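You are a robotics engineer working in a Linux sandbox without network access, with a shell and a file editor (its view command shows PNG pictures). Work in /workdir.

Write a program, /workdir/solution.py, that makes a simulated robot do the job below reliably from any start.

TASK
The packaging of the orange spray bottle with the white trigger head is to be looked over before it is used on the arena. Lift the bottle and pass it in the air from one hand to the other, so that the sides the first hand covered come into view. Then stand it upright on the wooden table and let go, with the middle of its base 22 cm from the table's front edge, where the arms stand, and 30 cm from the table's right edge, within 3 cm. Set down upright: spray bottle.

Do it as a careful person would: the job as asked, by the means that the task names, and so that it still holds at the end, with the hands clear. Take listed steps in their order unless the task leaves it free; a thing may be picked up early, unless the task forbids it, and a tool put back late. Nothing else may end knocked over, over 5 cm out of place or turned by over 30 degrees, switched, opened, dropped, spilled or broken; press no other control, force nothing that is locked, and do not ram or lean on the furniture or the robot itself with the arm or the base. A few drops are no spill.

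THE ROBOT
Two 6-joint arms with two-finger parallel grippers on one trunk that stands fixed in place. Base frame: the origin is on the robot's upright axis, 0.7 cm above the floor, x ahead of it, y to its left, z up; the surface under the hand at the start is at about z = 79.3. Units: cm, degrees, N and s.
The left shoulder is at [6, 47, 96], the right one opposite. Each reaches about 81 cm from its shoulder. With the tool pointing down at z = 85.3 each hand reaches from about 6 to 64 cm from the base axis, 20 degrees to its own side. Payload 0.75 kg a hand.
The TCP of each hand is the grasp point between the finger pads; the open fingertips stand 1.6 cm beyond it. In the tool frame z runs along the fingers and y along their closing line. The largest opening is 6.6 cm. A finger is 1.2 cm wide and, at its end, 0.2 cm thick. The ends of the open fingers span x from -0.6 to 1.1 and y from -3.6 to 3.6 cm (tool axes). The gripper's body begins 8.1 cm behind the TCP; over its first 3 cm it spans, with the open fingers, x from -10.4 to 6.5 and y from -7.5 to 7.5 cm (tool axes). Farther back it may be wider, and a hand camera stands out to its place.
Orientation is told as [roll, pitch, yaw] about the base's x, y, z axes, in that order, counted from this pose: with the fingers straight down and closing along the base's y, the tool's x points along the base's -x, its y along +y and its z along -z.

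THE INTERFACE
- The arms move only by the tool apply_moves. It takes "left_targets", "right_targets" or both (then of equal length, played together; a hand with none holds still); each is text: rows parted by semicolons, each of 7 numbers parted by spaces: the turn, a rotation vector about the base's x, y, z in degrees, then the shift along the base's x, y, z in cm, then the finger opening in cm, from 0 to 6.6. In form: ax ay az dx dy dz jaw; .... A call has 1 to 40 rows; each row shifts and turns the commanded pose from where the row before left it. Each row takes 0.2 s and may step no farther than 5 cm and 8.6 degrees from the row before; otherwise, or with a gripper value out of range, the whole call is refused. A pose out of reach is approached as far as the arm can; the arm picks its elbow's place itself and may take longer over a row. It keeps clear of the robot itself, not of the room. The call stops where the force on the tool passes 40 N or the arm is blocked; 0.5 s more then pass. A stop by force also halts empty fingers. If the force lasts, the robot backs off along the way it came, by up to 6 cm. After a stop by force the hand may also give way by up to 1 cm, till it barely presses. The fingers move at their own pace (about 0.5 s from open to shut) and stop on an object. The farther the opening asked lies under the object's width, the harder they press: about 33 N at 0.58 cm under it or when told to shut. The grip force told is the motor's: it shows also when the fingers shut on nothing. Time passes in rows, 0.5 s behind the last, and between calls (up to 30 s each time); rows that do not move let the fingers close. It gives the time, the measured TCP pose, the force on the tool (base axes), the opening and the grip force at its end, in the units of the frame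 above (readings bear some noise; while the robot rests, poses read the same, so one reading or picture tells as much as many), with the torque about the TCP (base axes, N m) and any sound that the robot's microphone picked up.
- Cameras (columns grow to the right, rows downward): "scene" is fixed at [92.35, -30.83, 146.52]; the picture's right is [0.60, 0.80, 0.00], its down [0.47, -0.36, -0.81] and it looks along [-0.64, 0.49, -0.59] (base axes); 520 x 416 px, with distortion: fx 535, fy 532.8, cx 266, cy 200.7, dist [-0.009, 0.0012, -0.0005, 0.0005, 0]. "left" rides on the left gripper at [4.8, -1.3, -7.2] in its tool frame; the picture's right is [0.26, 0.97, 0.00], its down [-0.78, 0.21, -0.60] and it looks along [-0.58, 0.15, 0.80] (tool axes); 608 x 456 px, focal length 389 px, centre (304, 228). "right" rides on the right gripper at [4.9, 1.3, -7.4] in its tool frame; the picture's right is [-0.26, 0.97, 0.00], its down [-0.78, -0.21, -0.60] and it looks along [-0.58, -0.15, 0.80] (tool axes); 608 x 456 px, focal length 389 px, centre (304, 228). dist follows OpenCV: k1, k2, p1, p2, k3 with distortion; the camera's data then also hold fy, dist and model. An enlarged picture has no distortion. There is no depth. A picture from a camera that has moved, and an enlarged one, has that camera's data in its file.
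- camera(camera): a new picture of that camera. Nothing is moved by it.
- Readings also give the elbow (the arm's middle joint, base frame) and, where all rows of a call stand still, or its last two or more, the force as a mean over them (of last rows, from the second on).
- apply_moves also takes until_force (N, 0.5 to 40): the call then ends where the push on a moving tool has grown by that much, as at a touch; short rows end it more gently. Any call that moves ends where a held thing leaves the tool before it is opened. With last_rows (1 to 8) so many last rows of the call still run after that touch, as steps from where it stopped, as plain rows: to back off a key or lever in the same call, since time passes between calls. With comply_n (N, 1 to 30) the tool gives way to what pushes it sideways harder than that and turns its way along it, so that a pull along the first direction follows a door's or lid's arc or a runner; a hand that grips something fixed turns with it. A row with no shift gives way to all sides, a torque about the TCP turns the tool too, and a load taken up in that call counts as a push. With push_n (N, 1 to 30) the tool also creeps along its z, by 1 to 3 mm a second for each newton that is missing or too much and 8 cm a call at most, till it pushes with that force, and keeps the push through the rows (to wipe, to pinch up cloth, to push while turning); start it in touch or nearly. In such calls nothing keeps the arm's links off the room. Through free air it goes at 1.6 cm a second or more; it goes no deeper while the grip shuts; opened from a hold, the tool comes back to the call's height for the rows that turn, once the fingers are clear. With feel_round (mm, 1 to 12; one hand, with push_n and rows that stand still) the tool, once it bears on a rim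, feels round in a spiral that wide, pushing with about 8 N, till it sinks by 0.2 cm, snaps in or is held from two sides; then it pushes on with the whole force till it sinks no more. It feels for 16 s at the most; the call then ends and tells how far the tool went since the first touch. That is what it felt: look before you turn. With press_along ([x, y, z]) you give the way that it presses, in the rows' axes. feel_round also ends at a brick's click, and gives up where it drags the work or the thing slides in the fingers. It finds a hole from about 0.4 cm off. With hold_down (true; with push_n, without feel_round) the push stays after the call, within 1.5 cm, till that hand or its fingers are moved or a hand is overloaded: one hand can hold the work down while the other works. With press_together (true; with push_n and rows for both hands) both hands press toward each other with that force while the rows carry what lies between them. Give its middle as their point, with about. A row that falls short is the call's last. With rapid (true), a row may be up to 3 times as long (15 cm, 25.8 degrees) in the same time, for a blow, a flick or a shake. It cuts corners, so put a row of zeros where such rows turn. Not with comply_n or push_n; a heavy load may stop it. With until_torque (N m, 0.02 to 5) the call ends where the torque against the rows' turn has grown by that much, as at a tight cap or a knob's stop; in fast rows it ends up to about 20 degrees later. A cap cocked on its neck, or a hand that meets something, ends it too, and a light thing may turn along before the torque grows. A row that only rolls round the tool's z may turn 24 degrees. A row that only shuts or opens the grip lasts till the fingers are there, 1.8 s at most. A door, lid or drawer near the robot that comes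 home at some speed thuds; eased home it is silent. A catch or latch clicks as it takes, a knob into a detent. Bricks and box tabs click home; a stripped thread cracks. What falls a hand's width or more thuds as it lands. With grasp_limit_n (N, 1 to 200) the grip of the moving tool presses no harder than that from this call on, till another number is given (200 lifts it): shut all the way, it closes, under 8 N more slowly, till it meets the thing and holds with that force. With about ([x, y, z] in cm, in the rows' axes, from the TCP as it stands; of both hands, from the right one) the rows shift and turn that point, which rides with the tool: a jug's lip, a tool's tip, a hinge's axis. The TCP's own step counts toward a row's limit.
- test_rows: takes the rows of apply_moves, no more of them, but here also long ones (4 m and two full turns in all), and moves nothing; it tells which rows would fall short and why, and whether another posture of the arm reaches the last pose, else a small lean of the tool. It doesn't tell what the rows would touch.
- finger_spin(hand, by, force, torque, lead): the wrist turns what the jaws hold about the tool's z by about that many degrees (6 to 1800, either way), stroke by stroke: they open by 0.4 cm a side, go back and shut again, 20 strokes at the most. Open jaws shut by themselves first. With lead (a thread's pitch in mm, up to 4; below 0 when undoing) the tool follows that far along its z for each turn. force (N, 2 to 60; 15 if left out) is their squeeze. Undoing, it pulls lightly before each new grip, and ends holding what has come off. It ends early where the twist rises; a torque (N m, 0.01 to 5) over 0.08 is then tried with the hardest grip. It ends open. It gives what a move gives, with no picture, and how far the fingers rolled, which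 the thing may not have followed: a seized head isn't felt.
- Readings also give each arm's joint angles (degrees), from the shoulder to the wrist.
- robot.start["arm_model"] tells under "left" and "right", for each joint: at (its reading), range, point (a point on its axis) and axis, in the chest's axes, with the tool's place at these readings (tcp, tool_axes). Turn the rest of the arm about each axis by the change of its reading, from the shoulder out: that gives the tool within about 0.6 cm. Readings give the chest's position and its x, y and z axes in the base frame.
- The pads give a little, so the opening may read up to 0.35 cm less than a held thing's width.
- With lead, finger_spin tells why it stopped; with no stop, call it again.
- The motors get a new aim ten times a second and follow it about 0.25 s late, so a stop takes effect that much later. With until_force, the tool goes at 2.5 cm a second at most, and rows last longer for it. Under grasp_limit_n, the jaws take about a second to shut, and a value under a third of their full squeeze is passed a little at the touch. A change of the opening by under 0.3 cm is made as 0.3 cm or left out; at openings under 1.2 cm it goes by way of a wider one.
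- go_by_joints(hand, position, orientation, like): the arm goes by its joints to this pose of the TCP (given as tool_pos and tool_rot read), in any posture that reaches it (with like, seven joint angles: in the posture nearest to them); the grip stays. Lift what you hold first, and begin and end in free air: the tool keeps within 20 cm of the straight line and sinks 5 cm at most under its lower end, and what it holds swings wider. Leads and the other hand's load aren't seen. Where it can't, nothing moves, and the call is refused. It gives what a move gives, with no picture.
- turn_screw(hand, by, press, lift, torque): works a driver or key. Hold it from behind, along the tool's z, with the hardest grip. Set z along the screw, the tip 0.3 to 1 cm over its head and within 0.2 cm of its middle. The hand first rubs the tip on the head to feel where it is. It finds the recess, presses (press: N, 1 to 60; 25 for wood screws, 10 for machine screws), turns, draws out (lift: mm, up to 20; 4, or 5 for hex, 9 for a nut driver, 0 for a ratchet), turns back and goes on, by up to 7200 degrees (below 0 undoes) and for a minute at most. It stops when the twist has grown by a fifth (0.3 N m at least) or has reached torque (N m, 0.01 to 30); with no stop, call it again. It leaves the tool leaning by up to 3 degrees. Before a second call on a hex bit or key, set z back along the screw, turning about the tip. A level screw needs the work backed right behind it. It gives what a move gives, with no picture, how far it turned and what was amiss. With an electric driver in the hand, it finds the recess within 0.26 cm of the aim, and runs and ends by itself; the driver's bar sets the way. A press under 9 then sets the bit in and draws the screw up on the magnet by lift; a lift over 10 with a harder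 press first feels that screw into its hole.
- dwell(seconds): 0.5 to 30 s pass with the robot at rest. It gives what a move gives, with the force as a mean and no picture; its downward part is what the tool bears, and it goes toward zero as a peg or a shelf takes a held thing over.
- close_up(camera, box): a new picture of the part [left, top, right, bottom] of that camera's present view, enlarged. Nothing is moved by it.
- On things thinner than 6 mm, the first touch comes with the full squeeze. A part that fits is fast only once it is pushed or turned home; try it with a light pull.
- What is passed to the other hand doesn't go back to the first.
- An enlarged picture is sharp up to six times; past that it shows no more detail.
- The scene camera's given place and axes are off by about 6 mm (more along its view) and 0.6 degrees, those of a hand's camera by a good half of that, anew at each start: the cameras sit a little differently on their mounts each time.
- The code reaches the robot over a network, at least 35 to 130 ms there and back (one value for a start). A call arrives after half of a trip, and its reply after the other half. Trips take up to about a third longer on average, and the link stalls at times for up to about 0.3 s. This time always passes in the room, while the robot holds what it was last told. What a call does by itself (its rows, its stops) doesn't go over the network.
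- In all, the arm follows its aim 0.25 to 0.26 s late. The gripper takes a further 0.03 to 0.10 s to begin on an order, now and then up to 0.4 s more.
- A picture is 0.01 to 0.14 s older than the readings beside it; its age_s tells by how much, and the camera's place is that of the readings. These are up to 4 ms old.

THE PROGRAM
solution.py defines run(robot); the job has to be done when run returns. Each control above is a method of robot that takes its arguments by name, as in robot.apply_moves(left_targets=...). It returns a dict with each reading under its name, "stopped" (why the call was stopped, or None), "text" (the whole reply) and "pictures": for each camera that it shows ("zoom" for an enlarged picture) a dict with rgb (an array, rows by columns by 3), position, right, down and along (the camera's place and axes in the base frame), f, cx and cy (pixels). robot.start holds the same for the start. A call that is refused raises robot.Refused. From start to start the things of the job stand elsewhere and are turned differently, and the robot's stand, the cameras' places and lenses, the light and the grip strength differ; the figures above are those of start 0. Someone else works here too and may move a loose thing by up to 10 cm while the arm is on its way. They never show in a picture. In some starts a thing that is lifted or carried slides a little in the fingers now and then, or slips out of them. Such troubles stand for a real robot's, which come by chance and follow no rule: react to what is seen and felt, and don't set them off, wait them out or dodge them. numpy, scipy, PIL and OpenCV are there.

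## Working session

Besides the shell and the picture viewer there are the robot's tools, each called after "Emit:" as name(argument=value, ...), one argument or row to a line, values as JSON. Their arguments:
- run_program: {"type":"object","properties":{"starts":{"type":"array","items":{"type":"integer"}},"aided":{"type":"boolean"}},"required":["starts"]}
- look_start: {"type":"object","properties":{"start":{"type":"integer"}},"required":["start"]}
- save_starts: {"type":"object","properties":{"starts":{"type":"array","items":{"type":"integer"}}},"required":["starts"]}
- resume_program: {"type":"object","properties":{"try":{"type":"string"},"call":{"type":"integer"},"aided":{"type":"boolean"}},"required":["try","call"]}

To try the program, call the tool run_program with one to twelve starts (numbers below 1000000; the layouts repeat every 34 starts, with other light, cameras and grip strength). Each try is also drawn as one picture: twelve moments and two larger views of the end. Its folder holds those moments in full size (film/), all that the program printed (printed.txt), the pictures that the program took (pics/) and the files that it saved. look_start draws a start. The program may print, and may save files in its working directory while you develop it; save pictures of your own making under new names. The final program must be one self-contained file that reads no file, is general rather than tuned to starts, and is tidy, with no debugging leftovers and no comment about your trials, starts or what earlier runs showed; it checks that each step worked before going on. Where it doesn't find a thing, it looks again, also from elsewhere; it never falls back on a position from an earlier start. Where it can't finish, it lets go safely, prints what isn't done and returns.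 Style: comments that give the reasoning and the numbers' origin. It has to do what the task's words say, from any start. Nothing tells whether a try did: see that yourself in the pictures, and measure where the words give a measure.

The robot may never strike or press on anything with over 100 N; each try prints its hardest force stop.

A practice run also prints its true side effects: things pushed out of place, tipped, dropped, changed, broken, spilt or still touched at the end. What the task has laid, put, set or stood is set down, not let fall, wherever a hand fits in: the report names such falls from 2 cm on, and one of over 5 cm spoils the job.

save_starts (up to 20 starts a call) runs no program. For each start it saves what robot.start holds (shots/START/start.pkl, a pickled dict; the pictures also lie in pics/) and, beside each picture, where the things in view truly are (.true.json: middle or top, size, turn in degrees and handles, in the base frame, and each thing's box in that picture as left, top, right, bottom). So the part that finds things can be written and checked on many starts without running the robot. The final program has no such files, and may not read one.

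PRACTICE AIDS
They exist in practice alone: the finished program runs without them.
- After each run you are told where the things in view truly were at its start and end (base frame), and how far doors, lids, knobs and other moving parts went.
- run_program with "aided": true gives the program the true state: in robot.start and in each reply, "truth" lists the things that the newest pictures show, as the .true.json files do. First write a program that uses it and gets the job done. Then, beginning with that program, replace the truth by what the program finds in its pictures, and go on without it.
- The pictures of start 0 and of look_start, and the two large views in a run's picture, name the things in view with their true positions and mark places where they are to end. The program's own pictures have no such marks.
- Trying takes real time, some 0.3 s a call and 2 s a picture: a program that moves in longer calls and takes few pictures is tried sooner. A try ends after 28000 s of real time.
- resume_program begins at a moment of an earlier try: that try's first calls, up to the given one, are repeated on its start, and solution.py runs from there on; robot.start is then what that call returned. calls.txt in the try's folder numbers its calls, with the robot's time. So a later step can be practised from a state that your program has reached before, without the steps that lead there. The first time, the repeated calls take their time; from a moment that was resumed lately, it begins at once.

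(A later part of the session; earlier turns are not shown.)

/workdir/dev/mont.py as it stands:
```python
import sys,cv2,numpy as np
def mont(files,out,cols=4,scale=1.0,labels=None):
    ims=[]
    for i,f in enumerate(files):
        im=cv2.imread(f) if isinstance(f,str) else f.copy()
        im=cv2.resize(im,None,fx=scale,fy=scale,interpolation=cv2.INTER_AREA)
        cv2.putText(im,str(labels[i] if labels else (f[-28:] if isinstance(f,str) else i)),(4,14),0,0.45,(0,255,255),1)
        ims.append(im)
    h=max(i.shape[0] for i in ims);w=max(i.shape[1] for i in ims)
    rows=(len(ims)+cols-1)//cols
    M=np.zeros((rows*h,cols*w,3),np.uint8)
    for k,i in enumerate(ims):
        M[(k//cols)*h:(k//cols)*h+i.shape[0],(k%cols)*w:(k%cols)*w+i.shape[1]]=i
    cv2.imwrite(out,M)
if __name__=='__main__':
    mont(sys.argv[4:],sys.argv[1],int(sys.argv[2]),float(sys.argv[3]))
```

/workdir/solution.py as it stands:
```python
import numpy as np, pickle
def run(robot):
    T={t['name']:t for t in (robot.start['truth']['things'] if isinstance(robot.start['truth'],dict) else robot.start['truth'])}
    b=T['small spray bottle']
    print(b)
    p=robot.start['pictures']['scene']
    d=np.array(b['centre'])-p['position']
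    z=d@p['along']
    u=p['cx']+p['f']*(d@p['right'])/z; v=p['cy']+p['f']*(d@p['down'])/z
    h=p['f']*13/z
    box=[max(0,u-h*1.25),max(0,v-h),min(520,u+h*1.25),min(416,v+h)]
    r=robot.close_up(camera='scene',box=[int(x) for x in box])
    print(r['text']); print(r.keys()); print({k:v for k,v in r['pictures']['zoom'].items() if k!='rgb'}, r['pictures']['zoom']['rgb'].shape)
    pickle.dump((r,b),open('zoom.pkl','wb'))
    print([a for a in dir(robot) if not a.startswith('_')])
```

View /workdir/dev/m1.png

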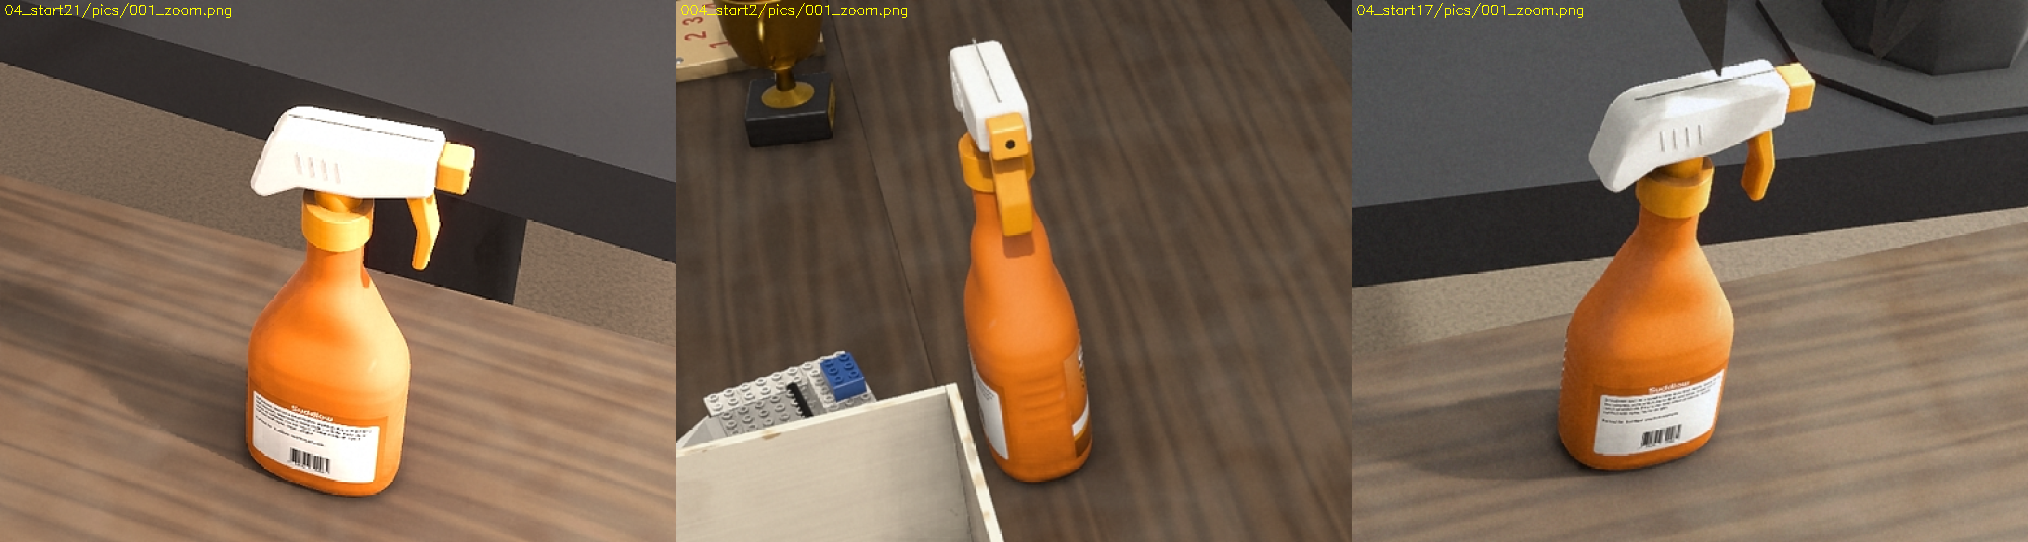

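View /workdir/runs/004_start21/film.png

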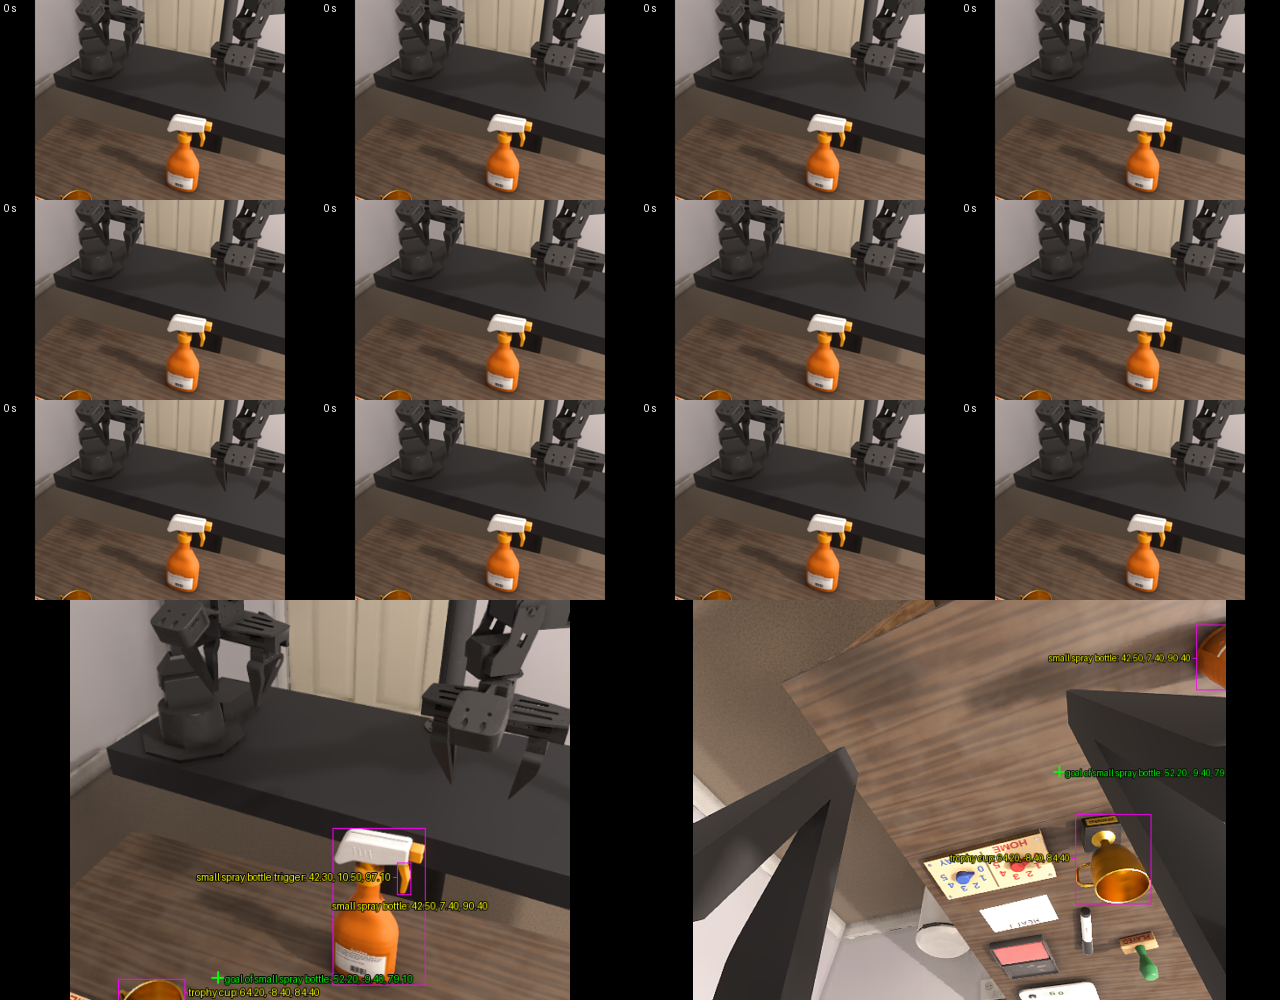

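View /workdir/runs/003_start3/pics/000_scene.png

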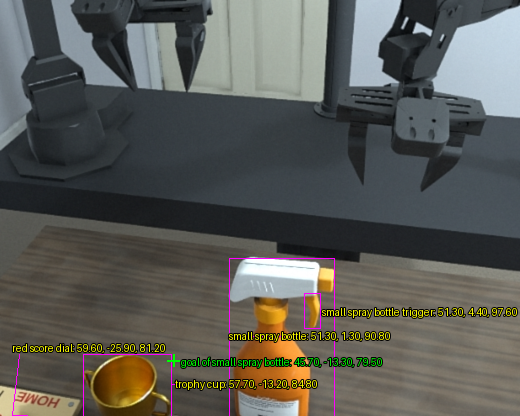

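```bash
cd /workdir; cat > dev/camerr.py <<'E'
import json,pickle,numpy as np
def proj(p,X):
    d=np.array(X)-p['position']; z=d@p['along']
    return np.array([p['cx']+p['f']*(d@p['right'])/z, p['cy']+p.get('fy',p['f'])*(d@p['down'])/z])
for i in range(0,40,2):
    d=pickle.load(open(f'shots/{i}/start.pkl','rb'))
    s=f'{i:2d}'
    for c in ['scene','right','left']:
        T=json.load(open(f'shots/{i}/pics/000_{c}.true.json'))['things']
        p=d['pictures'][c]
        e=[]
        for t in T:
            if 'box' in t and 'centre' in t and any(k in t['name'] for k in ['dial','brick','flywheel','trigger']):
                b=t['box']; e.append(np.array([(b[0]+b[2])/2,(b[1]+b[3])/2])-proj(p,t['centre']))
        s+=f' {c}: '+(str(np.round(np.degrees(np.median(e,0)/p['f']),1)) if e else '-')
    print(s, d['pictures']['right']['f'],d['pictures']['right'].get('dist'),d['pictures']['scene'].get('dist'),d['pictures']['scene']['rgb'].shape)
E
python3 dev/camerr.py
```

```text
 0 scene: [-0.9  0.5] right: [0.6 1.3] left: [-3.7  0.4] 388.7 None [-0.009   0.0012 -0.0005  0.0005  0.    ] (416, 520, 3)
 2 scene: [-0.  -0.1] right: [-1.4 -5.7] left: [ 2.7 -1.8] 388.7 None [-0.009   0.0012 -0.0005  0.0005  0.    ] (416, 520, 3)
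 4 scene: [-0.4 -0.2] right: [-0.3 -2. ] left: [ 2.  -3.2] 388.7 None [-0.009   0.0012 -0.0005  0.0005  0.    ] (416, 520, 3)
 6 scene: [0.  0.4] right: [0.1 0.1] left: [-2.   0.6] 388.7 None [-0.009   0.0012 -0.0005  0.0005  0.    ] (416, 520, 3)
 8 scene: [1.1 0.5] right: [-0.8  2.2] left: [ 2.8 -1.2] 388.7 None [-0.009   0.0012 -0.0005  0.0005  0.    ] (416, 520, 3)
10 scene: [ 0.3 -0.6] right: [-3.4 -5.5] left: [ 0.7 -0.5] 388.7 None [-0.009   0.0012 -0.0005  0.0005  0.    ] (416, 520, 3)
12 scene: [0.7 0.3] right: [-4.7 -2.7] left: - 388.7 None [-0.009   0.0012 -0.0005  0.0005  0.    ] (416, 520, 3)
14 scene: [0.5 0. ] right: [-2.  -0.6] left: [3.1 3.1] 388.7 None [-0.009   0.0012 -0.0005  0.0005  0.    ] (416, 520, 3)
16 scene: [0.4 0.7] right: [-0.3  3.2] left: [-0.4  2.5] 388.7 None [-0.009   0.0012 -0.0005  0.0005  0.    ] (416, 520, 3)
18 scene: [-0.1 -0.4] right: [ 1.5 -2.8] left: [-1.3  3.1] 388.7 None [-0.009   0.0012 -0.0005  0.0005  0.    ] (416, 520, 3)
20 scene: [0.3 0.1] right: [ 1.1 -2.6] left: - 388.7 None [-0.009   0.0012 -0.0005  0.0005  0.    ] (416, 520, 3)
22 scene: [-0.4  0.4] right: [-4.2 -0.2] left: [-0.1 -0.4] 388.7 None [-0.009   0.0012 -0.0005  0.0005  0.    ] (416, 520, 3)
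24 scene: [-0.6 -0.1] right: - left: [0.1 1.8] 388.7 None [-0.009   0.0012 -0.0005  0.0005  0.    ] (416, 520, 3)
26 scene: [ 0.  -0.1] right: - left: [1.2 1.4] 388.7 None [-0.009   0.0012 -0.0005  0.0005  0.    ] (416, 520, 3)
28 scene: [1.5 1.1] right: - left: [-1.7 -2.6] 388.7 None [-0.009   0.0012 -0.0005  0.0005  0.    ] (416, 520, 3)
30 scene: [ 0.1 -0.2] right: [-3.  -1.6] left: [-0.1 -4.3] 388.7 None [-0.009   0.0012 -0.0005  0.0005  0.    ] (416, 520, 3)
32 scene: [-0.2 -0.3] right: - left: [-3.  -1.8] 388.7 None [-0.009   0.0012 -0.0005  0.0005  0.    ] (416, 520, 3)
34 scene: [ 0.1 -0.6] right: [0.6 0.5] left: [-4.4  2.3] 388.7 None [-0.009   0.0012 -0.0005  0.0005  0.    ] (416, 520, 3)
36 scene: [0.4 0.4] right: [ 0.2 -5.8] left: [ 1.4 -0.4] 388.7 None [-0.009   0.0012 -0.0005  0.0005  0.    ] (416, 520, 3)
38 scene: [0.1 1. ] right: - left: [ 1.6 -1.6] 388.7 None [-0.009   0.0012 -0.0005  0.0005  0.    ] (416, 520, 3)
```

```bash
cd /workdir; cat > dev/base.py <<'E'
import numpy as np, cv2, pickle, time
from scipy.spatial.transform import Rotation
DOWN=np.diag([-1.,1.,-1.])
def rv(v): return Rotation.from_rotvec(np.asarray(v,float),degrees=True).as_matrix()
def vr(R): return Rotation.from_matrix(R).as_rotvec(degrees=True)
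def rpy2R(r): return Rotation.from_euler('xyz',r,degrees=True).as_matrix()@DOWN
def R2rpy(R): return Rotation.from_matrix(R@DOWN).as_euler('xyz',degrees=True)
def aim(az,tilt,roll=0):
    return rv([0,0,az])@rv([0,-tilt,0])@DOWN@rv([0,0,roll])
class Kin:
    def __init__(s,m,chest):
        k=[0,1,3,4,5,6]
        s.at=np.array(m['at'])[k]; s.ax=np.array(m['axis'])[k]; s.pt=np.array(m['point'])[k]+chest
        s.ax/=np.linalg.norm(s.ax,axis=1)[:,None]
        s.rng=np.array(m['range'])[k]; s.tcp=np.array(m['tcp'])+chest; s.R=Rotation.from_matrix(np.array(m['tool_axes']).T).as_matrix()
    def fk(s,q):
        R=np.eye(3); t=np.zeros(3); A=[];P=[]
        for a,p,d in zip(s.ax,s.pt,np.asarray(q)-s.at):
            A.append(R@a);P.append(R@p+t)
            Q=rv(a*d); t=t+R@(p-Q@p); R=R@Q
        return R@s.tcp+t,R@s.R,np.array(A),np.array(P)
    def ik(s,p,R,q):
        q=np.array(q,float)
        for i in range(60):
            p1,R1,A,P=s.fk(q)
            e=np.r_[p-p1,np.radians(vr(R@R1.T))*20]
            if np.linalg.norm(e)<0.02: return q,True
            J=np.vstack([np.cross(A,p1-P).T,A.T*20])
            dq=np.degrees(J.T@np.linalg.solve(J@J.T+0.3*np.eye(6),e))
            q=np.clip(q+dq/max(1,abs(dq).max()/15),s.rng[:,0],s.rng[:,1])
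        return q,False
class Bot:
    def __init__(s,robot):
        s.robot=robot; s.r=dict(robot.start); s.log=[]
        s.cmd={h:s.pose(h) for h in('left','right')}; s.jaw={h:6.6 for h in s.cmd}
    def pose(s,h): return np.array(s.r[h+'_tool_pos']),rpy2R(s.r[h+'_tool_rot'])
    def move(s,goals,step=3.5,turn=7,hold=0,**kw):
        n=1
        for h,(p,R) in goals.items():
            n=max(n,int(np.ceil(np.linalg.norm(p-s.cmd[h][0])/step)),int(np.ceil(np.linalg.norm(vr(R@s.cmd[h][1].T))/turn)))
        a={}
        for h,(p,R) in goals.items():
            row=np.r_[vr(R@s.cmd[h][1].T)/n,(p-s.cmd[h][0])/n,s.jaw[h]]
            a[h+'_targets']=';'.join([' '.join('%.4f'%x for x in row)]*n+['0 0 0 0 0 0 %.2f'%s.jaw[h]]*hold)
            s.cmd[h]=(np.array(p,float),R)
        t=time.time()
        r=s.robot.apply_moves(**a,**kw); s.r.update(r)
        for h in goals:
            p,R=s.pose(h)
            print(h,'t %.1f'%r['time_s'],'err',np.round(p-s.cmd[h][0],2),np.round(vr(R@s.cmd[h][1].T),1),'F',r[h+'_contact_force'],r[h+'_gripper_width'],r['stopped'],list(r.get('pictures',{})),'%.1fs'%(time.time()-t))
        return r
    def shot(s,c):
        r=s.robot.camera(camera=c)
        s.log.append((c,r['pictures'][c],{k:v for k,v in s.r.items() if k not in('pictures','text')},r.get('truth')))
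        return r['pictures'][c]
E
cat > dev/e1.py <<'E'
def run(robot):
    B=Bot(robot)
    r=B.move({h:(np.r_[B.cmd[h][0][:2],112],B.cmd[h][1]) for h in B.cmd})
    print(r['text'])
    for i in range(2): B.move({h:B.cmd[h] for h in B.cmd})
    B.move({'right':(np.array([30,-25,110]),aim(0,0))})
    t=time.time(); r=robot.camera(camera='right'); print(r['text'],r.keys(),time.time()-t)
    print(r['truth'][:2])
    r=robot.test_rows(right_targets='0 0 0 60 0 0 6.6'); print(r)
    r=robot.dwell(seconds=0.5); print(r['text'])
E
cat dev/base.py dev/e1.py > solution.py
```

```text
(no output)
```

Emit:
run_program(
  starts=[0],
  aided=true,
)

```text
start 0: the program ran to its end; ended at 6 s after 7 calls; force stops 0; side effects: none; picture: runs/005_start0/film.png
truly, at the start (base frame, cm): small spray bottle middle [48.5, 9.0, 90.5], turned -86.0 degrees; table front strip top [38.7, 35.3, 79.3], turned -86.0 degrees; blue armour brick middle [60.4, 61.5, 83.5], turned 29.0 degrees; trophy cup middle [61.5, -8.3, 84.5], turned -96.0 degrees; small spray bottle trigger middle [48.3, 12.1, 97.3], turned to -0.0 degrees (shut 0.0, open 20.0); green flipper toy robot rear wheels middle [60.8, 61.6, 80.4], turned to -0.0 degrees (shut 0.0, open 360.0); red score dial middle [64.1, -20.9, 81.0], turned to 0.0 degrees (shut 0.0, open 200.0); grey flywheel middle [63.8, 80.0, 83.7], turned to 0.0 degrees (shut 0.0, open 360.0); green flipper toy robot middle [64.0, 63.4, 81.2], turned 29.0 degrees; blue score dial middle [64.6, -30.0, 81.0], turned to 0.0 degrees (shut 0.0, open 200.0); grey scoop of the green robot middle [65.5, 64.2, 81.7], turned to -0.0 degrees (shut 0.0, open 70.0)
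truly, at the end (base frame, cm): small spray bottle middle [48.5, 9.0, 90.5], turned -86.0 degrees; table front strip top [38.7, 35.3, 79.3], turned -86.0 degrees; blue armour brick middle [60.4, 61.5, 83.5], turned 29.0 degrees; small spray bottle trigger middle [48.3, 12.1, 97.3], turned to -0.0 degrees (shut 0.0, open 20.0); grey flywheel middle [63.8, 80.0, 83.7], turned to 0.0 degrees (shut 0.0, open 360.0); green flipper toy robot rear wheels middle [60.8, 61.6, 80.4], turned to -0.0 degrees (shut 0.0, open 360.0); green flipper toy robot middle [64.0, 63.4, 81.2], turned 29.0 degrees; trophy cup middle [61.5, -8.3, 84.5], turned -96.0 degrees; red score dial middle [64.1, -20.9, 81.0], turned to 0.0 degrees (shut 0.0, open 200.0)
truly, parts that move: small spray bottle trigger turns from 0 (shut) to 20 (open) degrees: -0 at the start, -0 to -0 on the way, -0 at the end; green flipper toy robot rear wheels turns from 0 (shut) to 360 (open) degrees: -0 at the start, -0 to -0 on the way, -0 at the end; red score dial turns from 0 (shut) to 200 (open) degrees: 0 at the start, 0 to 0 on the way, 0 at the end; grey flywheel turns from 0 (shut) to 360 (open) degrees: 0 at the start, 0 to 0 on the way, 0 at the end; blue score dial turns from 0 (shut) to 200 (open) degrees: 0 at the start, 0 to 0 on the way, 0 at the end; grey scoop of the green robot turns from 0 (shut) to 70 (open) degrees: -0 at the start, -0 to -0 on the way, -0 at the end
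0.0 degrees; no clear posture reaches the last pose from here)', 'right hand would fall short': 'row 1 (row 1: the arm is stretched; short by 38.9 cm and 0.0 degrees; no clear posture reaches the last pose from here)', 'truth': [{'name': 'small spray bottle', 'centre': [48.5, 9.0, 90.5], 'size': [9.9, 5.2, 22.5], 'yaw': -86.0, 'tilt': 0, 'foot_top_z': [79.3, 101.8]}, {'name': 'table front strip', 'top': [38.7, 35.3, 79.3], 'size': [144.0, 27.0], 'yaw': -86.0}, {'name': 'blue armour brick', 'centre': [60.4, 61.5, 83.5], 'size': [1.6, 2.4, 1.1], 'yaw': 29.0, 'tilt': 0, 'foot_top_z': [82.9, 84.0]}, {'name': 'small spray bottle trigger', 'centre': [48.3, 12.1, 97.3], 'handles': [[48.3, 12.8, 96.8]], 'moves': 'turns', 'axis': [-1.0, -0.06, 0.0], 'pivot': [48.3, 11.7, 99.6], 'now': -0.0, 'shut_open': [0.0, 20.0]}, {'name': 'grey flywheel', 'centre': [63.8, 80.0, 83.7], 'handles': [[65.9, 79.4, 84.6]], 'moves': 'turns', 'axis': [0.0, 0.0, 1.0], 'pivot': [63.8, 80.0, 83.6], 'now': 0.0, 'shut_open': [0.0, 360.0]}, {'name': 'green flipper toy robot rear wheels', 'centre': [60.8, 61.6, 80.4], 'moves': 'turns', 'axis': [-0.48, 0.88, 0.0], 'pivot': [60.8, 61.6, 80.4], 'now': -0.0, 'shut_open': [0.0, 360.0]}, {'name': 'green flipper toy robot', 'centre': [64.0, 63.4, 81.2], 'size': [10.2, 7.2, 3.4], 'yaw': 29.0, 'tilt': 0, 'foot_top_z': [79.5, 82.9]}, {'name': 'trophy cup', 'centre': [61.5, -8.3, 84.5], 'size': [10.3, 6.2, 10.5], 'yaw': -96.0, 'tilt': 0, 'foot_top_z': [79.3, 89.8]}, {'name': 'red score dial', 'centre': [64.1, -20.9, 81.0], 'handles': [[64.1, -21.1, 81.1]], 'moves': 'turns', 'axis': [0.0, 0.0, -1.0], 'pivot': [64.1, -21.1, 80.5], 'now': 0.0, 'shut_open': [0.0, 200.0]}], 'pictures': {}}
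time_s: 5.8
left_tool_pos: [32.82, 71.47, 112.16]
left_tool_rot: [-1.2, 1.3, 0.0]
left_contact_force: [-9.8, -10.3, -10.4]
left_mean force: [-10.24, -9.06, -10.39]
left_wrist_torque: [0.1, -0.25, 0.0]
left_gripper_width: 6.6
left_finger_force: 0.1
left_joint angles: [-42.4, 3.2, 0.0, 74.3, -0.1, 104.3, -42.4]
left_elbow: [11.59, 52.11, 125.59]
right_tool_pos: [30.19, -24.82, 109.85]
right_tool_rot: [-0.5, 0.5, 0.0]
right_contact_force: [12.3, 10.4, 9.6]
right_mean force: [12.43, 10.48, 9.58]
right_wrist_torque: [-0.33, 0.35, 0.02]
right_gripper_width: 6.6
right_finger_force: 0.0
right_joint angles: [42.6, -5.1, 0.0, 88.6, 0.0, 97.2, 42.5]
right_elbow: [8.4, -44.79, 126.41]
chest position: [-0.01, -0.0, 96.01]
chest axes: [[1.0, 0.0, 0.0], [0.0, 1.0, 0.0], [0.0, 0.0, 1.0]]
```

```bash
cd /workdir; cut -c1-420 runs/005_start0/printed.txt | head -42 | grep -v chest; cat runs/005_start0/calls.txt | cut -c1-200; ls runs/005_start0/pics
```

```text
left t 1.4 err [-0.06  0.04  0.  ] [ 0.1 -0.   0.1] F [-10.2, -8.4, -8.9] 6.6 None [] 0.9s
right t 1.4 err [-0.13 -0.09  0.18] [ 0.2 -0.2 -0. ] F [-15.5, -12.5, -14.3] 6.6 None [] 0.9s
time_s: 1.4
left_tool_pos: [32.79, 71.46, 112.0]
left_tool_rot: [-1.2, 1.4, 0.0]
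left_contact_force: [-10.2, -8.4, -8.9]
left_wrist_torque: [0.11, -0.21, 0.01]
left_gripper_width: 6.6
left_finger_force: 0.0
left_joint angles: [-42.4, 3.2, 0.0, 74.6, 0.0, 104.1, -42.4]
left_elbow: [11.59, 52.11, 125.59]
right_tool_pos: [36.44, -20.44, 112.18]
right_tool_rot: [-0.3, 0.4, 0.0]
right_contact_force: [-15.5, -12.5, -14.3]
right_wrist_torque: [0.23, -0.39, -0.05]
right_gripper_width: 6.6
right_finger_force: 0.0
right_joint angles: [41.1, 11.1, 0.0, 63.7, 0.1, 105.7, 41.0]
right_elbow: [14.81, -39.39, 124.3]
left joints allow a turn about the tool's z of: [130.0, -210.0]
right joints allow a turn about the tool's z of: [130.0, -210.0]
left t 2.3 err [-0.03  0.05  0.16] [ 0.1 -0.1  0.1] F [-11.5, -9.0, -10.5] 6.6 None [] 0.5s
right t 2.3 err [-0.12 -0.08  0.21] [ 0.2 -0.1 -0. ] F [-15.4, -12.8, -15.4] 6.6 None [] 0.5s
left t 3.1 err [-0.03  0.05  0.16] [ 0.1 -0.1  0.1] F [-11.3, -9.4, -9.5] 6.6 None [] 0.5s
right t 3.1 err [-0.12 -0.08  0.21] [ 0.2 -0.1 -0. ] F [-15.6, -12.2, -14.1] 6.6 None [] 0.5s
right t 4.4 err [ 0.31  0.33 -0.11] [-0.5  0.5  0. ] F [12.8, 9.9, 9.8] 6.6 None [] 0.8s
taken dict_keys(['stopped', 'text', 'taken', 'truth', 'pictures']) 0.4517369270324707
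[{'name': 'small spray bottle', 'centre': [48.5, 9.0, 90.5], 'size': [9.9, 5.2, 22.5], 'yaw': -86.0, 'tilt': 0, 'foot_top_z': [79.3, 101.8]}, {'name': 'table front strip', 'top': [38.7, 35.3, 79.3], 'size': [144.0, 27.0], 'yaw': -86.0}]
{'stopped': None, 'text': 'right hand would fall short: row 1 (row 1: the arm is stretched; short by 38.9 cm and 0.0 degrees; no clear posture reaches the last pose from here)', 'right hand would fall short': 'row 1 (row 1: the arm is stretched; short by 38.9 cm and 0.0 degrees; no clear posture reaches the last pose from here)', 'truth': [{'name': 'small spray bottle', 'centre': [48.5, 9.0, 90.5], 'size': [9.9, 5.2,
time_s: 5.8
left_tool_pos: [32.82, 71.47, 112.16]
left_tool_rot: [-1.2, 1.3, 0.0]
left_contact_force: [-9.8, -10.3, -10.4]
left_mean force: [-10.24, -9.06, -10.39]
left_wrist_torque: [0.1, -0.25, 0.0]
left_gripper_width: 6.6
left_finger_force: 0.1
left_joint angles: [-42.4, 3.2, 0.0, 74.3, -0.1, 104.3, -42.4]
left_elbow: [11.59, 52.11, 125.59]
right_tool_pos: [30.19, -24.82, 109.85]
1 1.4 s apply_moves
2 2.3 s apply_moves
3 3.1 s apply_moves
4 4.4 s apply_moves
5 4.5 s camera
6 4.7 s test_rows
7 5.8 s dwell
000_left.json
000_left.png
000_right.json
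000_right.png
000_scene.json
000_scene.png
005_right.json
005_right.png
```

```bash
cd /workdir; cat > dev/k1.py <<'E'
exec(open('dev/base.py').read())
np.set_printoptions(suppress=True,precision=0,linewidth=200)
d=pickle.load(open('shots/0/start.pkl','rb'))
K={h:Kin(d['arm_model'][h],np.array(d['chest position'])) for h in('left','right')}
def path(h,poses):
    k=K[h]; q=k.at; p0,R0=k.fk(q)[:2]; ok=True; mj=0
    for p,R in poses:
        w=vr(R@R0.T)
        for t in np.linspace(0,1,16)[1:]:
            q1,o=k.ik(p0+(p-p0)*t,rv(w*t)@R0,q); ok&=o; mj=max(mj,abs(q1-q).max()); q=q1
        p0,R0=p,R
    P=k.fk(q)[3]
    return q,ok,round(mj),round(np.linalg.norm(P[4]-P[1]),1)
for b in [(33.5,21),(36,14),(44,0),(51.3,1),(54.7,4),(57,25),(52.7,32),(35,-8),(45,-8)]:
    for t in (20,40,60,75):
        print(b,t,*path('left',[(np.array([b[0],b[1],100.]),aim(-90,t))]))
print()
for b,az in [((38,0),70),((38,0),90),((45,-5),50),((45,-13),45),((52,-25),30),((54,-6),45)]:
    for z in (87,95,101):
        print(b,az,z,*path('right',[(np.array([b[0],b[1],z]),aim(az,85))]))
E
python3 dev/k1.py
```

```text
(33.5, 21) 20 [ 35.  -3. 107.  18.  65. -61.] True 6 40.5
(33.5, 21) 40 [ 26.  -6. 118.  44.  57. -85.] True 6 36.1
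(33.5, 21) 60 [  18.   -4.  127.   71.   61. -113.] True 7 32.1
(33.5, 21) 75 [  14.    1.  132.   88.   70. -132.] True 8 29.8
(36, 14) 20 [ 41.   9.  93.  16.  66. -54.] True 7 45.9
(36, 14) 40 [ 34.   4. 106.  42.  53. -77.] True 6 41.0
(36, 14) 60 [  28.    4.  117.   74.   53. -108.] True 7 36.6
(36, 14) 75 [  25.    8.  122.   94.   62. -129.] True 9 34.2
(44, 0) 20 [ 47.  47.  30.  14.  88. -42.] True 25 59.8
(44, 0) 40 [ 42.  33.  63.  33.  60. -59.] True 13 54.6
(44, 0) 60 [ 38.  29.  79.  66.  48. -88.] True 11 50.2
(44, 0) 75 [  36.   30.   87.   92.   51. -113.] True 11 47.9
(51.3, 1) 20 [ 41.  54.  19.  14.  92. -47.] False 32 60.4
(51.3, 1) 40 [ 36.  48.  34.  33.  74. -56.] True 23 59.4
(51.3, 1) 60 [ 32.  41.  59.  60.  57. -82.] True 15 55.4
(51.3, 1) 75 [  31.   41.   68.   84.   57. -103.] True 14 53.4
(54.7, 4) 20 [ 37.  55.  17.  15.  94. -50.] False 28 60.5
(54.7, 4) 40 [ 32.  56.  19.  33.  82. -56.] True 32 60.4
(54.7, 4) 60 [ 28.  44.  52.  59.  63. -81.] True 16 56.8
(54.7, 4) 75 [  26.   44.   61.   81.   61. -100.] True 15 54.9
(57, 25) 20 [ 17.  39.  46.  19.  90. -73.] True 12 57.9
(57, 25) 40 [ 10.  34.  59.  40.  80. -85.] True 10 55.3
(57, 25) 60 [   5.   35.   69.   62.   79. -100.] True 9 53.1
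(57, 25) 75 [   3.   38.   73.   77.   82. -110.] True 9 51.9
(52.7, 32) 20 [ 10.  24.  71.  20.  82. -82.] True 6 52.6
(52.7, 32) 40 [  3.  23.  78.  41.  80. -95.] True 6 50.6
(52.7, 32) 60 [  -3.   26.   84.   61.   82. -109.] True 5 48.8
(52.7, 32) 75 [  -5.   30.   87.   74.   88. -118.] True 6 47.8
(35, -8) 20 [ 59.  57.  11.  10.  95. -29.] False 42 60.6
(35, -8) 40 [ 55.  33.  62.  27.  53. -45.] True 15 54.7
(35, -8) 60 [ 52.  28.  81.  65.  36. -81.] True 12 49.6
(35, -8) 75 [  51.   29.   90.  102.   38. -117.] True 12 46.9
(45, -8) 20 [ 51.  56.  17.  12.  90. -37.] False 28 60.5
(45, -8) 40 [ 47.  59.  14.  27.  77. -42.] True 39 60.6
(45, -8) 60 [ 44.  42.  56.  57.  48. -73.] True 17 56.0
(45, -8) 75 [  42.   42.   67.   86.   46. -101.] True 16 53.7

(38, 0) 70 87 [ 48.  40. 112. -25. -59.  12.] True 75 38.6
(38, 0) 70 95 [  48.   27.  114.  151.   49. -162.] True 95 37.9
(38, 0) 70 101 [  48.   19.  112.  146.   41. -155.] True 79 38.5
(38, 0) 90 87 [  40.   44.  102.  122.   64. -152.] True 36 42.6
(38, 0) 90 95 [  40.   32.  104.  118.   59. -142.] True 28 42.0
(38, 0) 90 101 [  40.   25.  102.  113.   55. -132.] True 25 42.5
(45, -5) 50 87 [  46.   39.  114. -175.   57.  175.] False 64 37.9
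(45, -5) 50 95 [  46.   26.  115. -175.   46.  175.] False 62 37.3
(45, -5) 50 101 [  46.   18.  114. -175.   36.  175.] False 59 37.9
(45, -13) 45 87 [  39.   35.  127. -175.   66.  175.] False 59 32.4
(45, -13) 45 95 [  39.   20.  128. -175.   52.  175.] False 57 31.6
(45, -13) 45 101 [  39.   10.  127. -175.   41.  175.] False 73 32.4
(52, -25) 30 87 [  23.   34.  128. -175.   67.  175.] False 57 31.6
(52, -25) 30 95 [  23.   19.  130. -175.   53.  175.] False 58 30.8
(52, -25) 30 101 [  23.    9.  128. -175.   41.  175.] False 65 31.6
(54, -6) 45 87 [  38.   45.   99. -175.   48.  175.] False 76 43.6
(54, -6) 45 95 [  38.   34.  101. -175.   39.  175.] False 85 43.1
(54, -6) 45 101 [  38.   26.   99. -175.   30.  175.] False 95 43.6
```

```bash
cd /workdir; cat > dev/e2.py <<'E'
def truth(r): return {t['name']:t for t in r['truth']}
def run(robot):
    B=Bot(robot); T=truth(robot.start); b=T['small spray bottle']; c=np.array(b['centre']); z0=b['foot_top_z'][0]
    A=np.array
    B.move({h:(np.r_[B.cmd[h][0][:2],113],B.cmd[h][1]) for h in B.cmd})
    B.move({'left':(A([32,42,113.]),aim(0,0)),'right':(A([24,-22,112.]),aim(0,0))},hold=1)
    B.shot('scene'); B.shot('right')
    for p in [(24,-34,112),(34,-34,112),(34,-34,101),(22,-30,100),(22,-18,102)]:
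        B.move({'right':(A(p,float),aim(0,0))},hold=1); B.shot('right')
    B.move({'right':(A([30,-30,110.]),aim(-40,0))},hold=1); B.shot('right')
    p=robot.start['pictures']['scene']
    d=c-p['position']; z=d@p['along']
    u=p['cx']+p['f']*(d@p['right'])/z; v=p['cy']+p['f']*(d@p['down'])/z; h=p['f']*13/z
    box=[max(0,u-h*1.25),max(0,v-h),min(520,u+h*1.25),min(416,v+h)]
    r=robot.close_up(camera='scene',box=[int(x) for x in box]); B.log.append(('zoom',r['pictures']['zoom'],{},r['truth']))
    B.move({'right':(A([36,-26,108.]),aim(90,30,180))},hold=1); B.shot('right')
    B.move({'right':(A([40,-20,106.]),aim(90,80,180))},hold=1); B.shot('right')
    for dx,dy,dz in [(0,-18,24),(-6,-16,20),(0,-10,17)]:
        c=A(truth(B.r)['small spray bottle']['centre'])
        B.move({'right':(A([min(c[0],48)+dx,min(c[1],18)+dy,z0+dz]),aim(90,80,180))},hold=1); B.shot('right')
    B.move({'right':(A([40,-20,106.]),aim(90,80,180))})
    for dx,dy,dz,az,t in [(-16,6,24,-15,20),(-15,3,16,-15,45),(-12,14,17,-60,40)]:
        c=A(truth(B.r)['small spray bottle']['centre'])
        B.move({'left':(A([c[0]+dx,c[1]+dy,z0+dz]),aim(az,t))},hold=1); B.shot('left')
    B.move({'left':(A([c[0]-10,c[1]+14,z0+32]),aim(0,0))})
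    B.move({'left':(A([c[0]-8,c[1]+12,z0+32]),aim(-90,20,180))})
    for dx,dy,dz in [(-6,10,34),(0,12,32),(0,6,27)]:
        c=A(truth(B.r)['small spray bottle']['centre'])
        B.move({'left':(A([c[0]+dx,c[1]+dy,z0+dz]),aim(-90,55,180))},hold=1); B.shot('left')
    B.shot('scene')
    pickle.dump(B.log,open('log.pkl','wb'))
E
cat dev/base.py dev/e2.py > solution.py
```

```text
(no output)
```

Emit:
run_program(
  starts=[2],
  aided=true,
)

```text
start 2: the program ran to its end; ended at 45 s after 43 calls; force stops 0; side effects: none; picture: runs/006_start2/film.png
truly, at the start (base frame, cm): small spray bottle middle [50.8, 21.4, 92.1], turned -93.0 degrees; table front strip top [39.6, 30.6, 80.9], turned -93.0 degrees; trophy cup middle [56.8, -15.5, 86.2], turned -103.0 degrees; red score dial middle [57.8, -28.3, 82.6], turned to 0.0 degrees (shut 0.0, open 200.0); small spray bottle trigger middle [51.0, 24.5, 98.9], turned to -0.0 degrees (shut 0.0, open 20.0); blue armour brick middle [59.3, 16.9, 85.1], turned 7.0 degrees; blue score dial middle [57.2, -37.4, 82.6], turned to 0.0 degrees (shut 0.0, open 200.0); grey flywheel middle [70.0, 71.9, 85.3], turned to 0.0 degrees (shut 0.0, open 360.0); white flipper toy robot middle [63.4, 17.4, 82.8], turned 7.0 degrees
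truly, at the end (base frame, cm): small spray bottle middle [50.8, 21.4, 92.1], turned -93.0 degrees; table front strip top [39.6, 30.6, 80.9], turned -93.0 degrees; small spray bottle trigger middle [51.0, 24.5, 98.9], turned to -0.0 degrees (shut 0.0, open 20.0); trophy cup middle [56.8, -15.5, 86.2], turned -103.0 degrees; blue armour brick middle [59.3, 16.9, 85.1], turned 7.0 degrees; white flipper toy robot rear wheels middle [59.7, 16.9, 82.0], turned to -0.0 degrees (shut 0.0, open 360.0); white flipper toy robot middle [63.4, 17.4, 82.8], turned 7.0 degrees; grey scoop of the white robot middle [65.1, 17.6, 83.3], turned to -0.0 degrees (shut 0.0, open 70.0); white flipper toy robot front wheels middle [64.1, 17.4, 82.0], turned to -0.0 degrees (shut 0.0, open 360.0); blue score dial middle [57.2, -37.4, 82.6], turned to 0.0 degrees (shut 0.0, open 200.0); sponge middle [77.5, 19.3, 82.5]; index card middle [72.3, -33.5, 80.9], turned -90.0 degrees
truly, parts that move: red score dial turns from 0 (shut) to 200 (open) degrees: 0 at the start, 0 to 0 on the way, 0 at the end; small spray bottle trigger turns from 0 (shut) to 20 (open) degrees: -0 at the start, -0 to -0 on the way, -0 at the end; blue score dial turns from 0 (shut) to 200 (open) degrees: 0 at the start, 0 to 0 on the way, 0 at the end; grey flywheel turns from 0 (shut) to 360 (open) degrees: 0 at the start, 0 to 0 on the way, 0 at the end; white flipper toy robot rear wheels turns from 0 (shut) to 360 (open) degrees: -0 at the start, -0 to -0 on the way, -0 at the end; grey scoop of the white robot turns from 0 (shut) to 70 (open) degrees: -0 at the start, -0 to -0 on the way, -0 at the end; white flipper toy robot front wheels turns from 0 (shut) to 360 (open) degrees: -0 at the start, -0 to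 -0 on the way, -0 at the end
left t 1.2 err [-0.12 -0.13  0.15] [ 0.3 -0.3 -0. ] F [-9.7, -9.3, -11.3] 6.6 None [] 0.8s
right t 1.2 err [ 0.   -0.01  0.3 ] [ 0.3 -0.2 -0. ] F [-15.6, -21.8, -17.8] 6.6 None [] 0.8s
left t 3.8 err [-0.27  0.2   0.19] [ 0.8  0.6 -0.1] F [-4.2, 1.8, -5.4] 6.6 None [] 1.4s
right t 3.8 err [0.3  0.28 0.06] [-0.5  0.5  0.1] F [9.3, 11.1, 10.1] 6.6 None [] 1.4s
right t 5.6 err [0.2  0.23 0.53] [ 0.6 -0.2  0. ] F [8.7, 7.5, 7.9] 6.6 None [] 0.9s
right t 7.1 err [-0.33 -0.23  0.35] [ 0.6  0.1 -0. ] F [-12.2, -3.6, -9.1] 6.6 None [] 0.8s
right t 8.8 err [ 0.08 -0.11  0.8 ] [ 0.8 -0.4  0. ] F [4.0, 3.1, 6.0] 6.6 None [] 0.9s
right t 10.5 err [0.27 0.12 0.66] [ 0.5 -0.1  0. ] F [9.6, 8.8, 2.9] 6.6 None [] 1.0s
right t 12.2 err [-0.09 -0.16  0.52] [ 0.6 -0.4  0. ] F [-6.0, -13.2, -8.1] 6.6 None [] 1.0s
right t 14.2 err [ 0.01  0.15 -0.24] [-0.9  0.6  0.5] F [-0.1, 0.3, -9.8] 6.6 None [] 1.3s
right t 17.0 err [-0.08 -0.05  0.93] [-1.3 -1.1  0. ] F [2.7, 1.3, 7.6] 6.6 None [] 1.5s
right t 19.5 err [-0.13 -0.06  0.71] [-1.4 -0.4 -1.1] F [1.1, 1.4, 6.1] 6.6 None [] 1.4s
right t 21.8 err [-0.29 -0.2  -0.15] [-1.6  0.5 -0.8] F [-17.2, -13.3, -1.7] 6.6 None [] 1.3s
right t 23.3 err [ 0.16  0.08 -1.87] [-2.8  1.6 -0.7] F [16.8, 12.0, -5.8] 6.6 None [] 0.9s
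right t 24.8 err [-0.18 -0.34 -0.22] [-1.7  0.5 -0.9] F [-17.9, -17.4, 1.5] 6.6 None [] 0.8s
right t 27.3 err [ 0.39  0.2  -0.54] [-1.5  1.2 -1.1] F [14.3, 4.5, -2.8] 6.6 None [] 1.6s
left t 29.1 err [-0.23  0.1   0.68] [ 0.5 -0.6  0.5] F [2.6, -0.3, 6.5] 6.6 None [] 1.1s
left t 30.8 err [0.13 0.17 0.78] [ 0.5 -0.8  1.1] F [0.7, -0.9, 6.5] 6.6 None [] 1.0s
left t 33.1 err [-0.39  0.04  0.09] [-0.1 -0.3  0.7] F [-11.3, -1.9, -2.8] 6.6 None [] 1.3s
left t 36.0 err [-0.13  0.07 -0.05] [ 0.8 -0.1 -0.2] F [-12.3, 5.0, -11.3] 6.6 None [] 1.7s
left t 39.4 err [ 0.38 -0.05 -0.73] [ 1.7  2.7 -0.8] F [17.8, -3.0, 10.4] 6.6 None [] 2.1s
left t 41.5 err [-0.06  0.05  0.25] [ 1.6  1.1 -0.8] F [4.0, -0.3, 6.2] 6.6 None [] 1.2s
left t 42.8 err [-0.13  0.02 -0.1 ] [ 1.4  1.5 -0.5] F [-19.0, -2.7, -9.0] 6.6 None [] 0.8s
left t 44.3 err [-0.11  0.41  0.3 ] [ 1.4  0.8 -0.5] F [3.2, 0.9, 6.8] 6.6 None [] 0.9s
```

```bash
cd /workdir; python3 dev/mont.py dev/m1.png 5 0.64 $(ls runs/006_start2/pics/*.png | grep -v '/000_' | grep -v zoom | tail -20)
```

```text
(no output)
```

View /workdir/dev/m1.png

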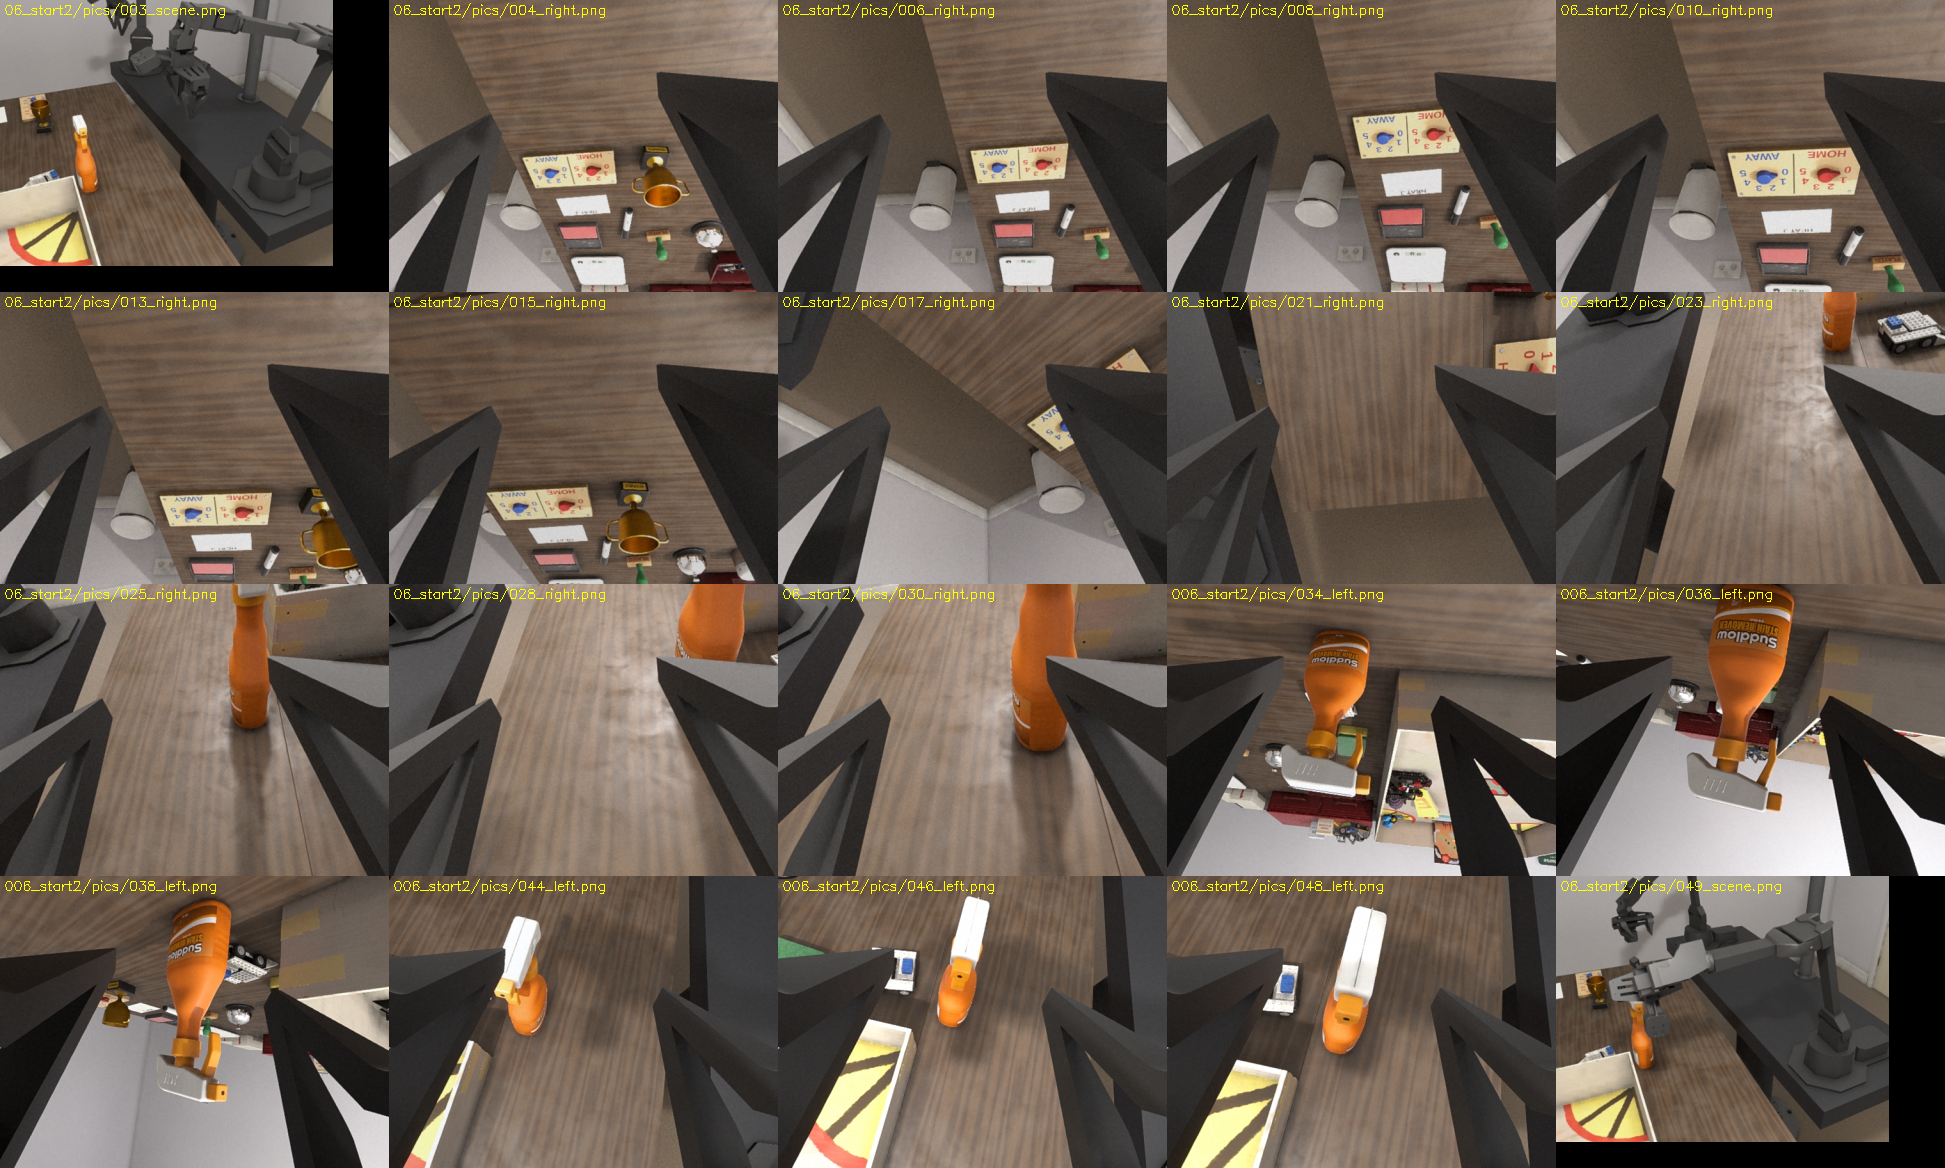

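```bash
cd /workdir; cat > dev/e3.py <<'E'
import sys
def truth(r): return {t['name']:t for t in r['truth']}
_f=None
def print(*a):
    global _f
    if _f is None: _f=open('log.txt','w')
    _f.write(' '.join(map(str,a))+'\n'); _f.flush()
def run(robot):
    B=Bot(robot); T=truth(robot.start); b=T['small spray bottle']; c=np.array(b['centre']); z0=b['foot_top_z'][0]
    A=np.array
    def C():
        c=A(truth(B.r)['small spray bottle']['centre']); print('bottle',truth(B.r)['small spray bottle']); return c
    B.move({h:(np.r_[B.cmd[h][0][:2],113],B.cmd[h][1]) for h in B.cmd}); C()
    B.move({'left':(A([32,42,113.]),aim(0,0)),'right':(A([34,-16,111.]),aim(90,35,180))},hold=1); c=C()
    B.shot('scene'); B.shot('right')
    for p in [(34,-28,111),(34,-40,111),(46,-40,111),(46,-28,111),(38,-34,100)]:
        B.move({'right':(A(p,float),aim(90,35,180))},hold=1); B.shot('right')
    c=C()
    p=robot.start['pictures']['scene']
    d=c-p['position']; z=d@p['along']
    u=p['cx']+p['f']*(d@p['right'])/z; v=p['cy']+p['f']*(d@p['down'])/z; h=p['f']*13/z
    box=[max(0,u-h*1.25),max(0,v-h),min(520,u+h*1.25),min(416,v+h)]
    r=robot.close_up(camera='scene',box=[int(x) for x in box]); B.log.append(('zoom',r['pictures']['zoom'],{},r['truth']))
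    B.move({'right':(A([42,-24,106.]),aim(90,80,180))},hold=1); B.shot('right')
    for dx,dy,dz in [(0,-18,26),(0,-10,21)]:
        c=C()
        B.move({'right':(A([min(c[0],48)+dx,min(c[1],18)+dy,z0+dz]),aim(90,80,180))},hold=1); B.shot('right')
    B.move({'right':(A([40,-24,106.]),aim(90,80,180))})
    c=C()
    B.move({'left':(A([c[0]-6,c[1]+14,z0+33]),aim(-90,30,180))})
    for dx,dy,dz in [(-6,12,34),(0,10,31),(0,4,26)]:
        c=C()
        B.move({'left':(A([c[0]+dx,c[1]+dy,z0+dz]),aim(-90,55,180))},hold=1); B.shot('left')
    C()
    B.shot('scene')
    pickle.dump(B.log,open('log.pkl','wb'))
E
cat dev/base.py dev/e3.py > solution.py
```

```text
(no output)
```

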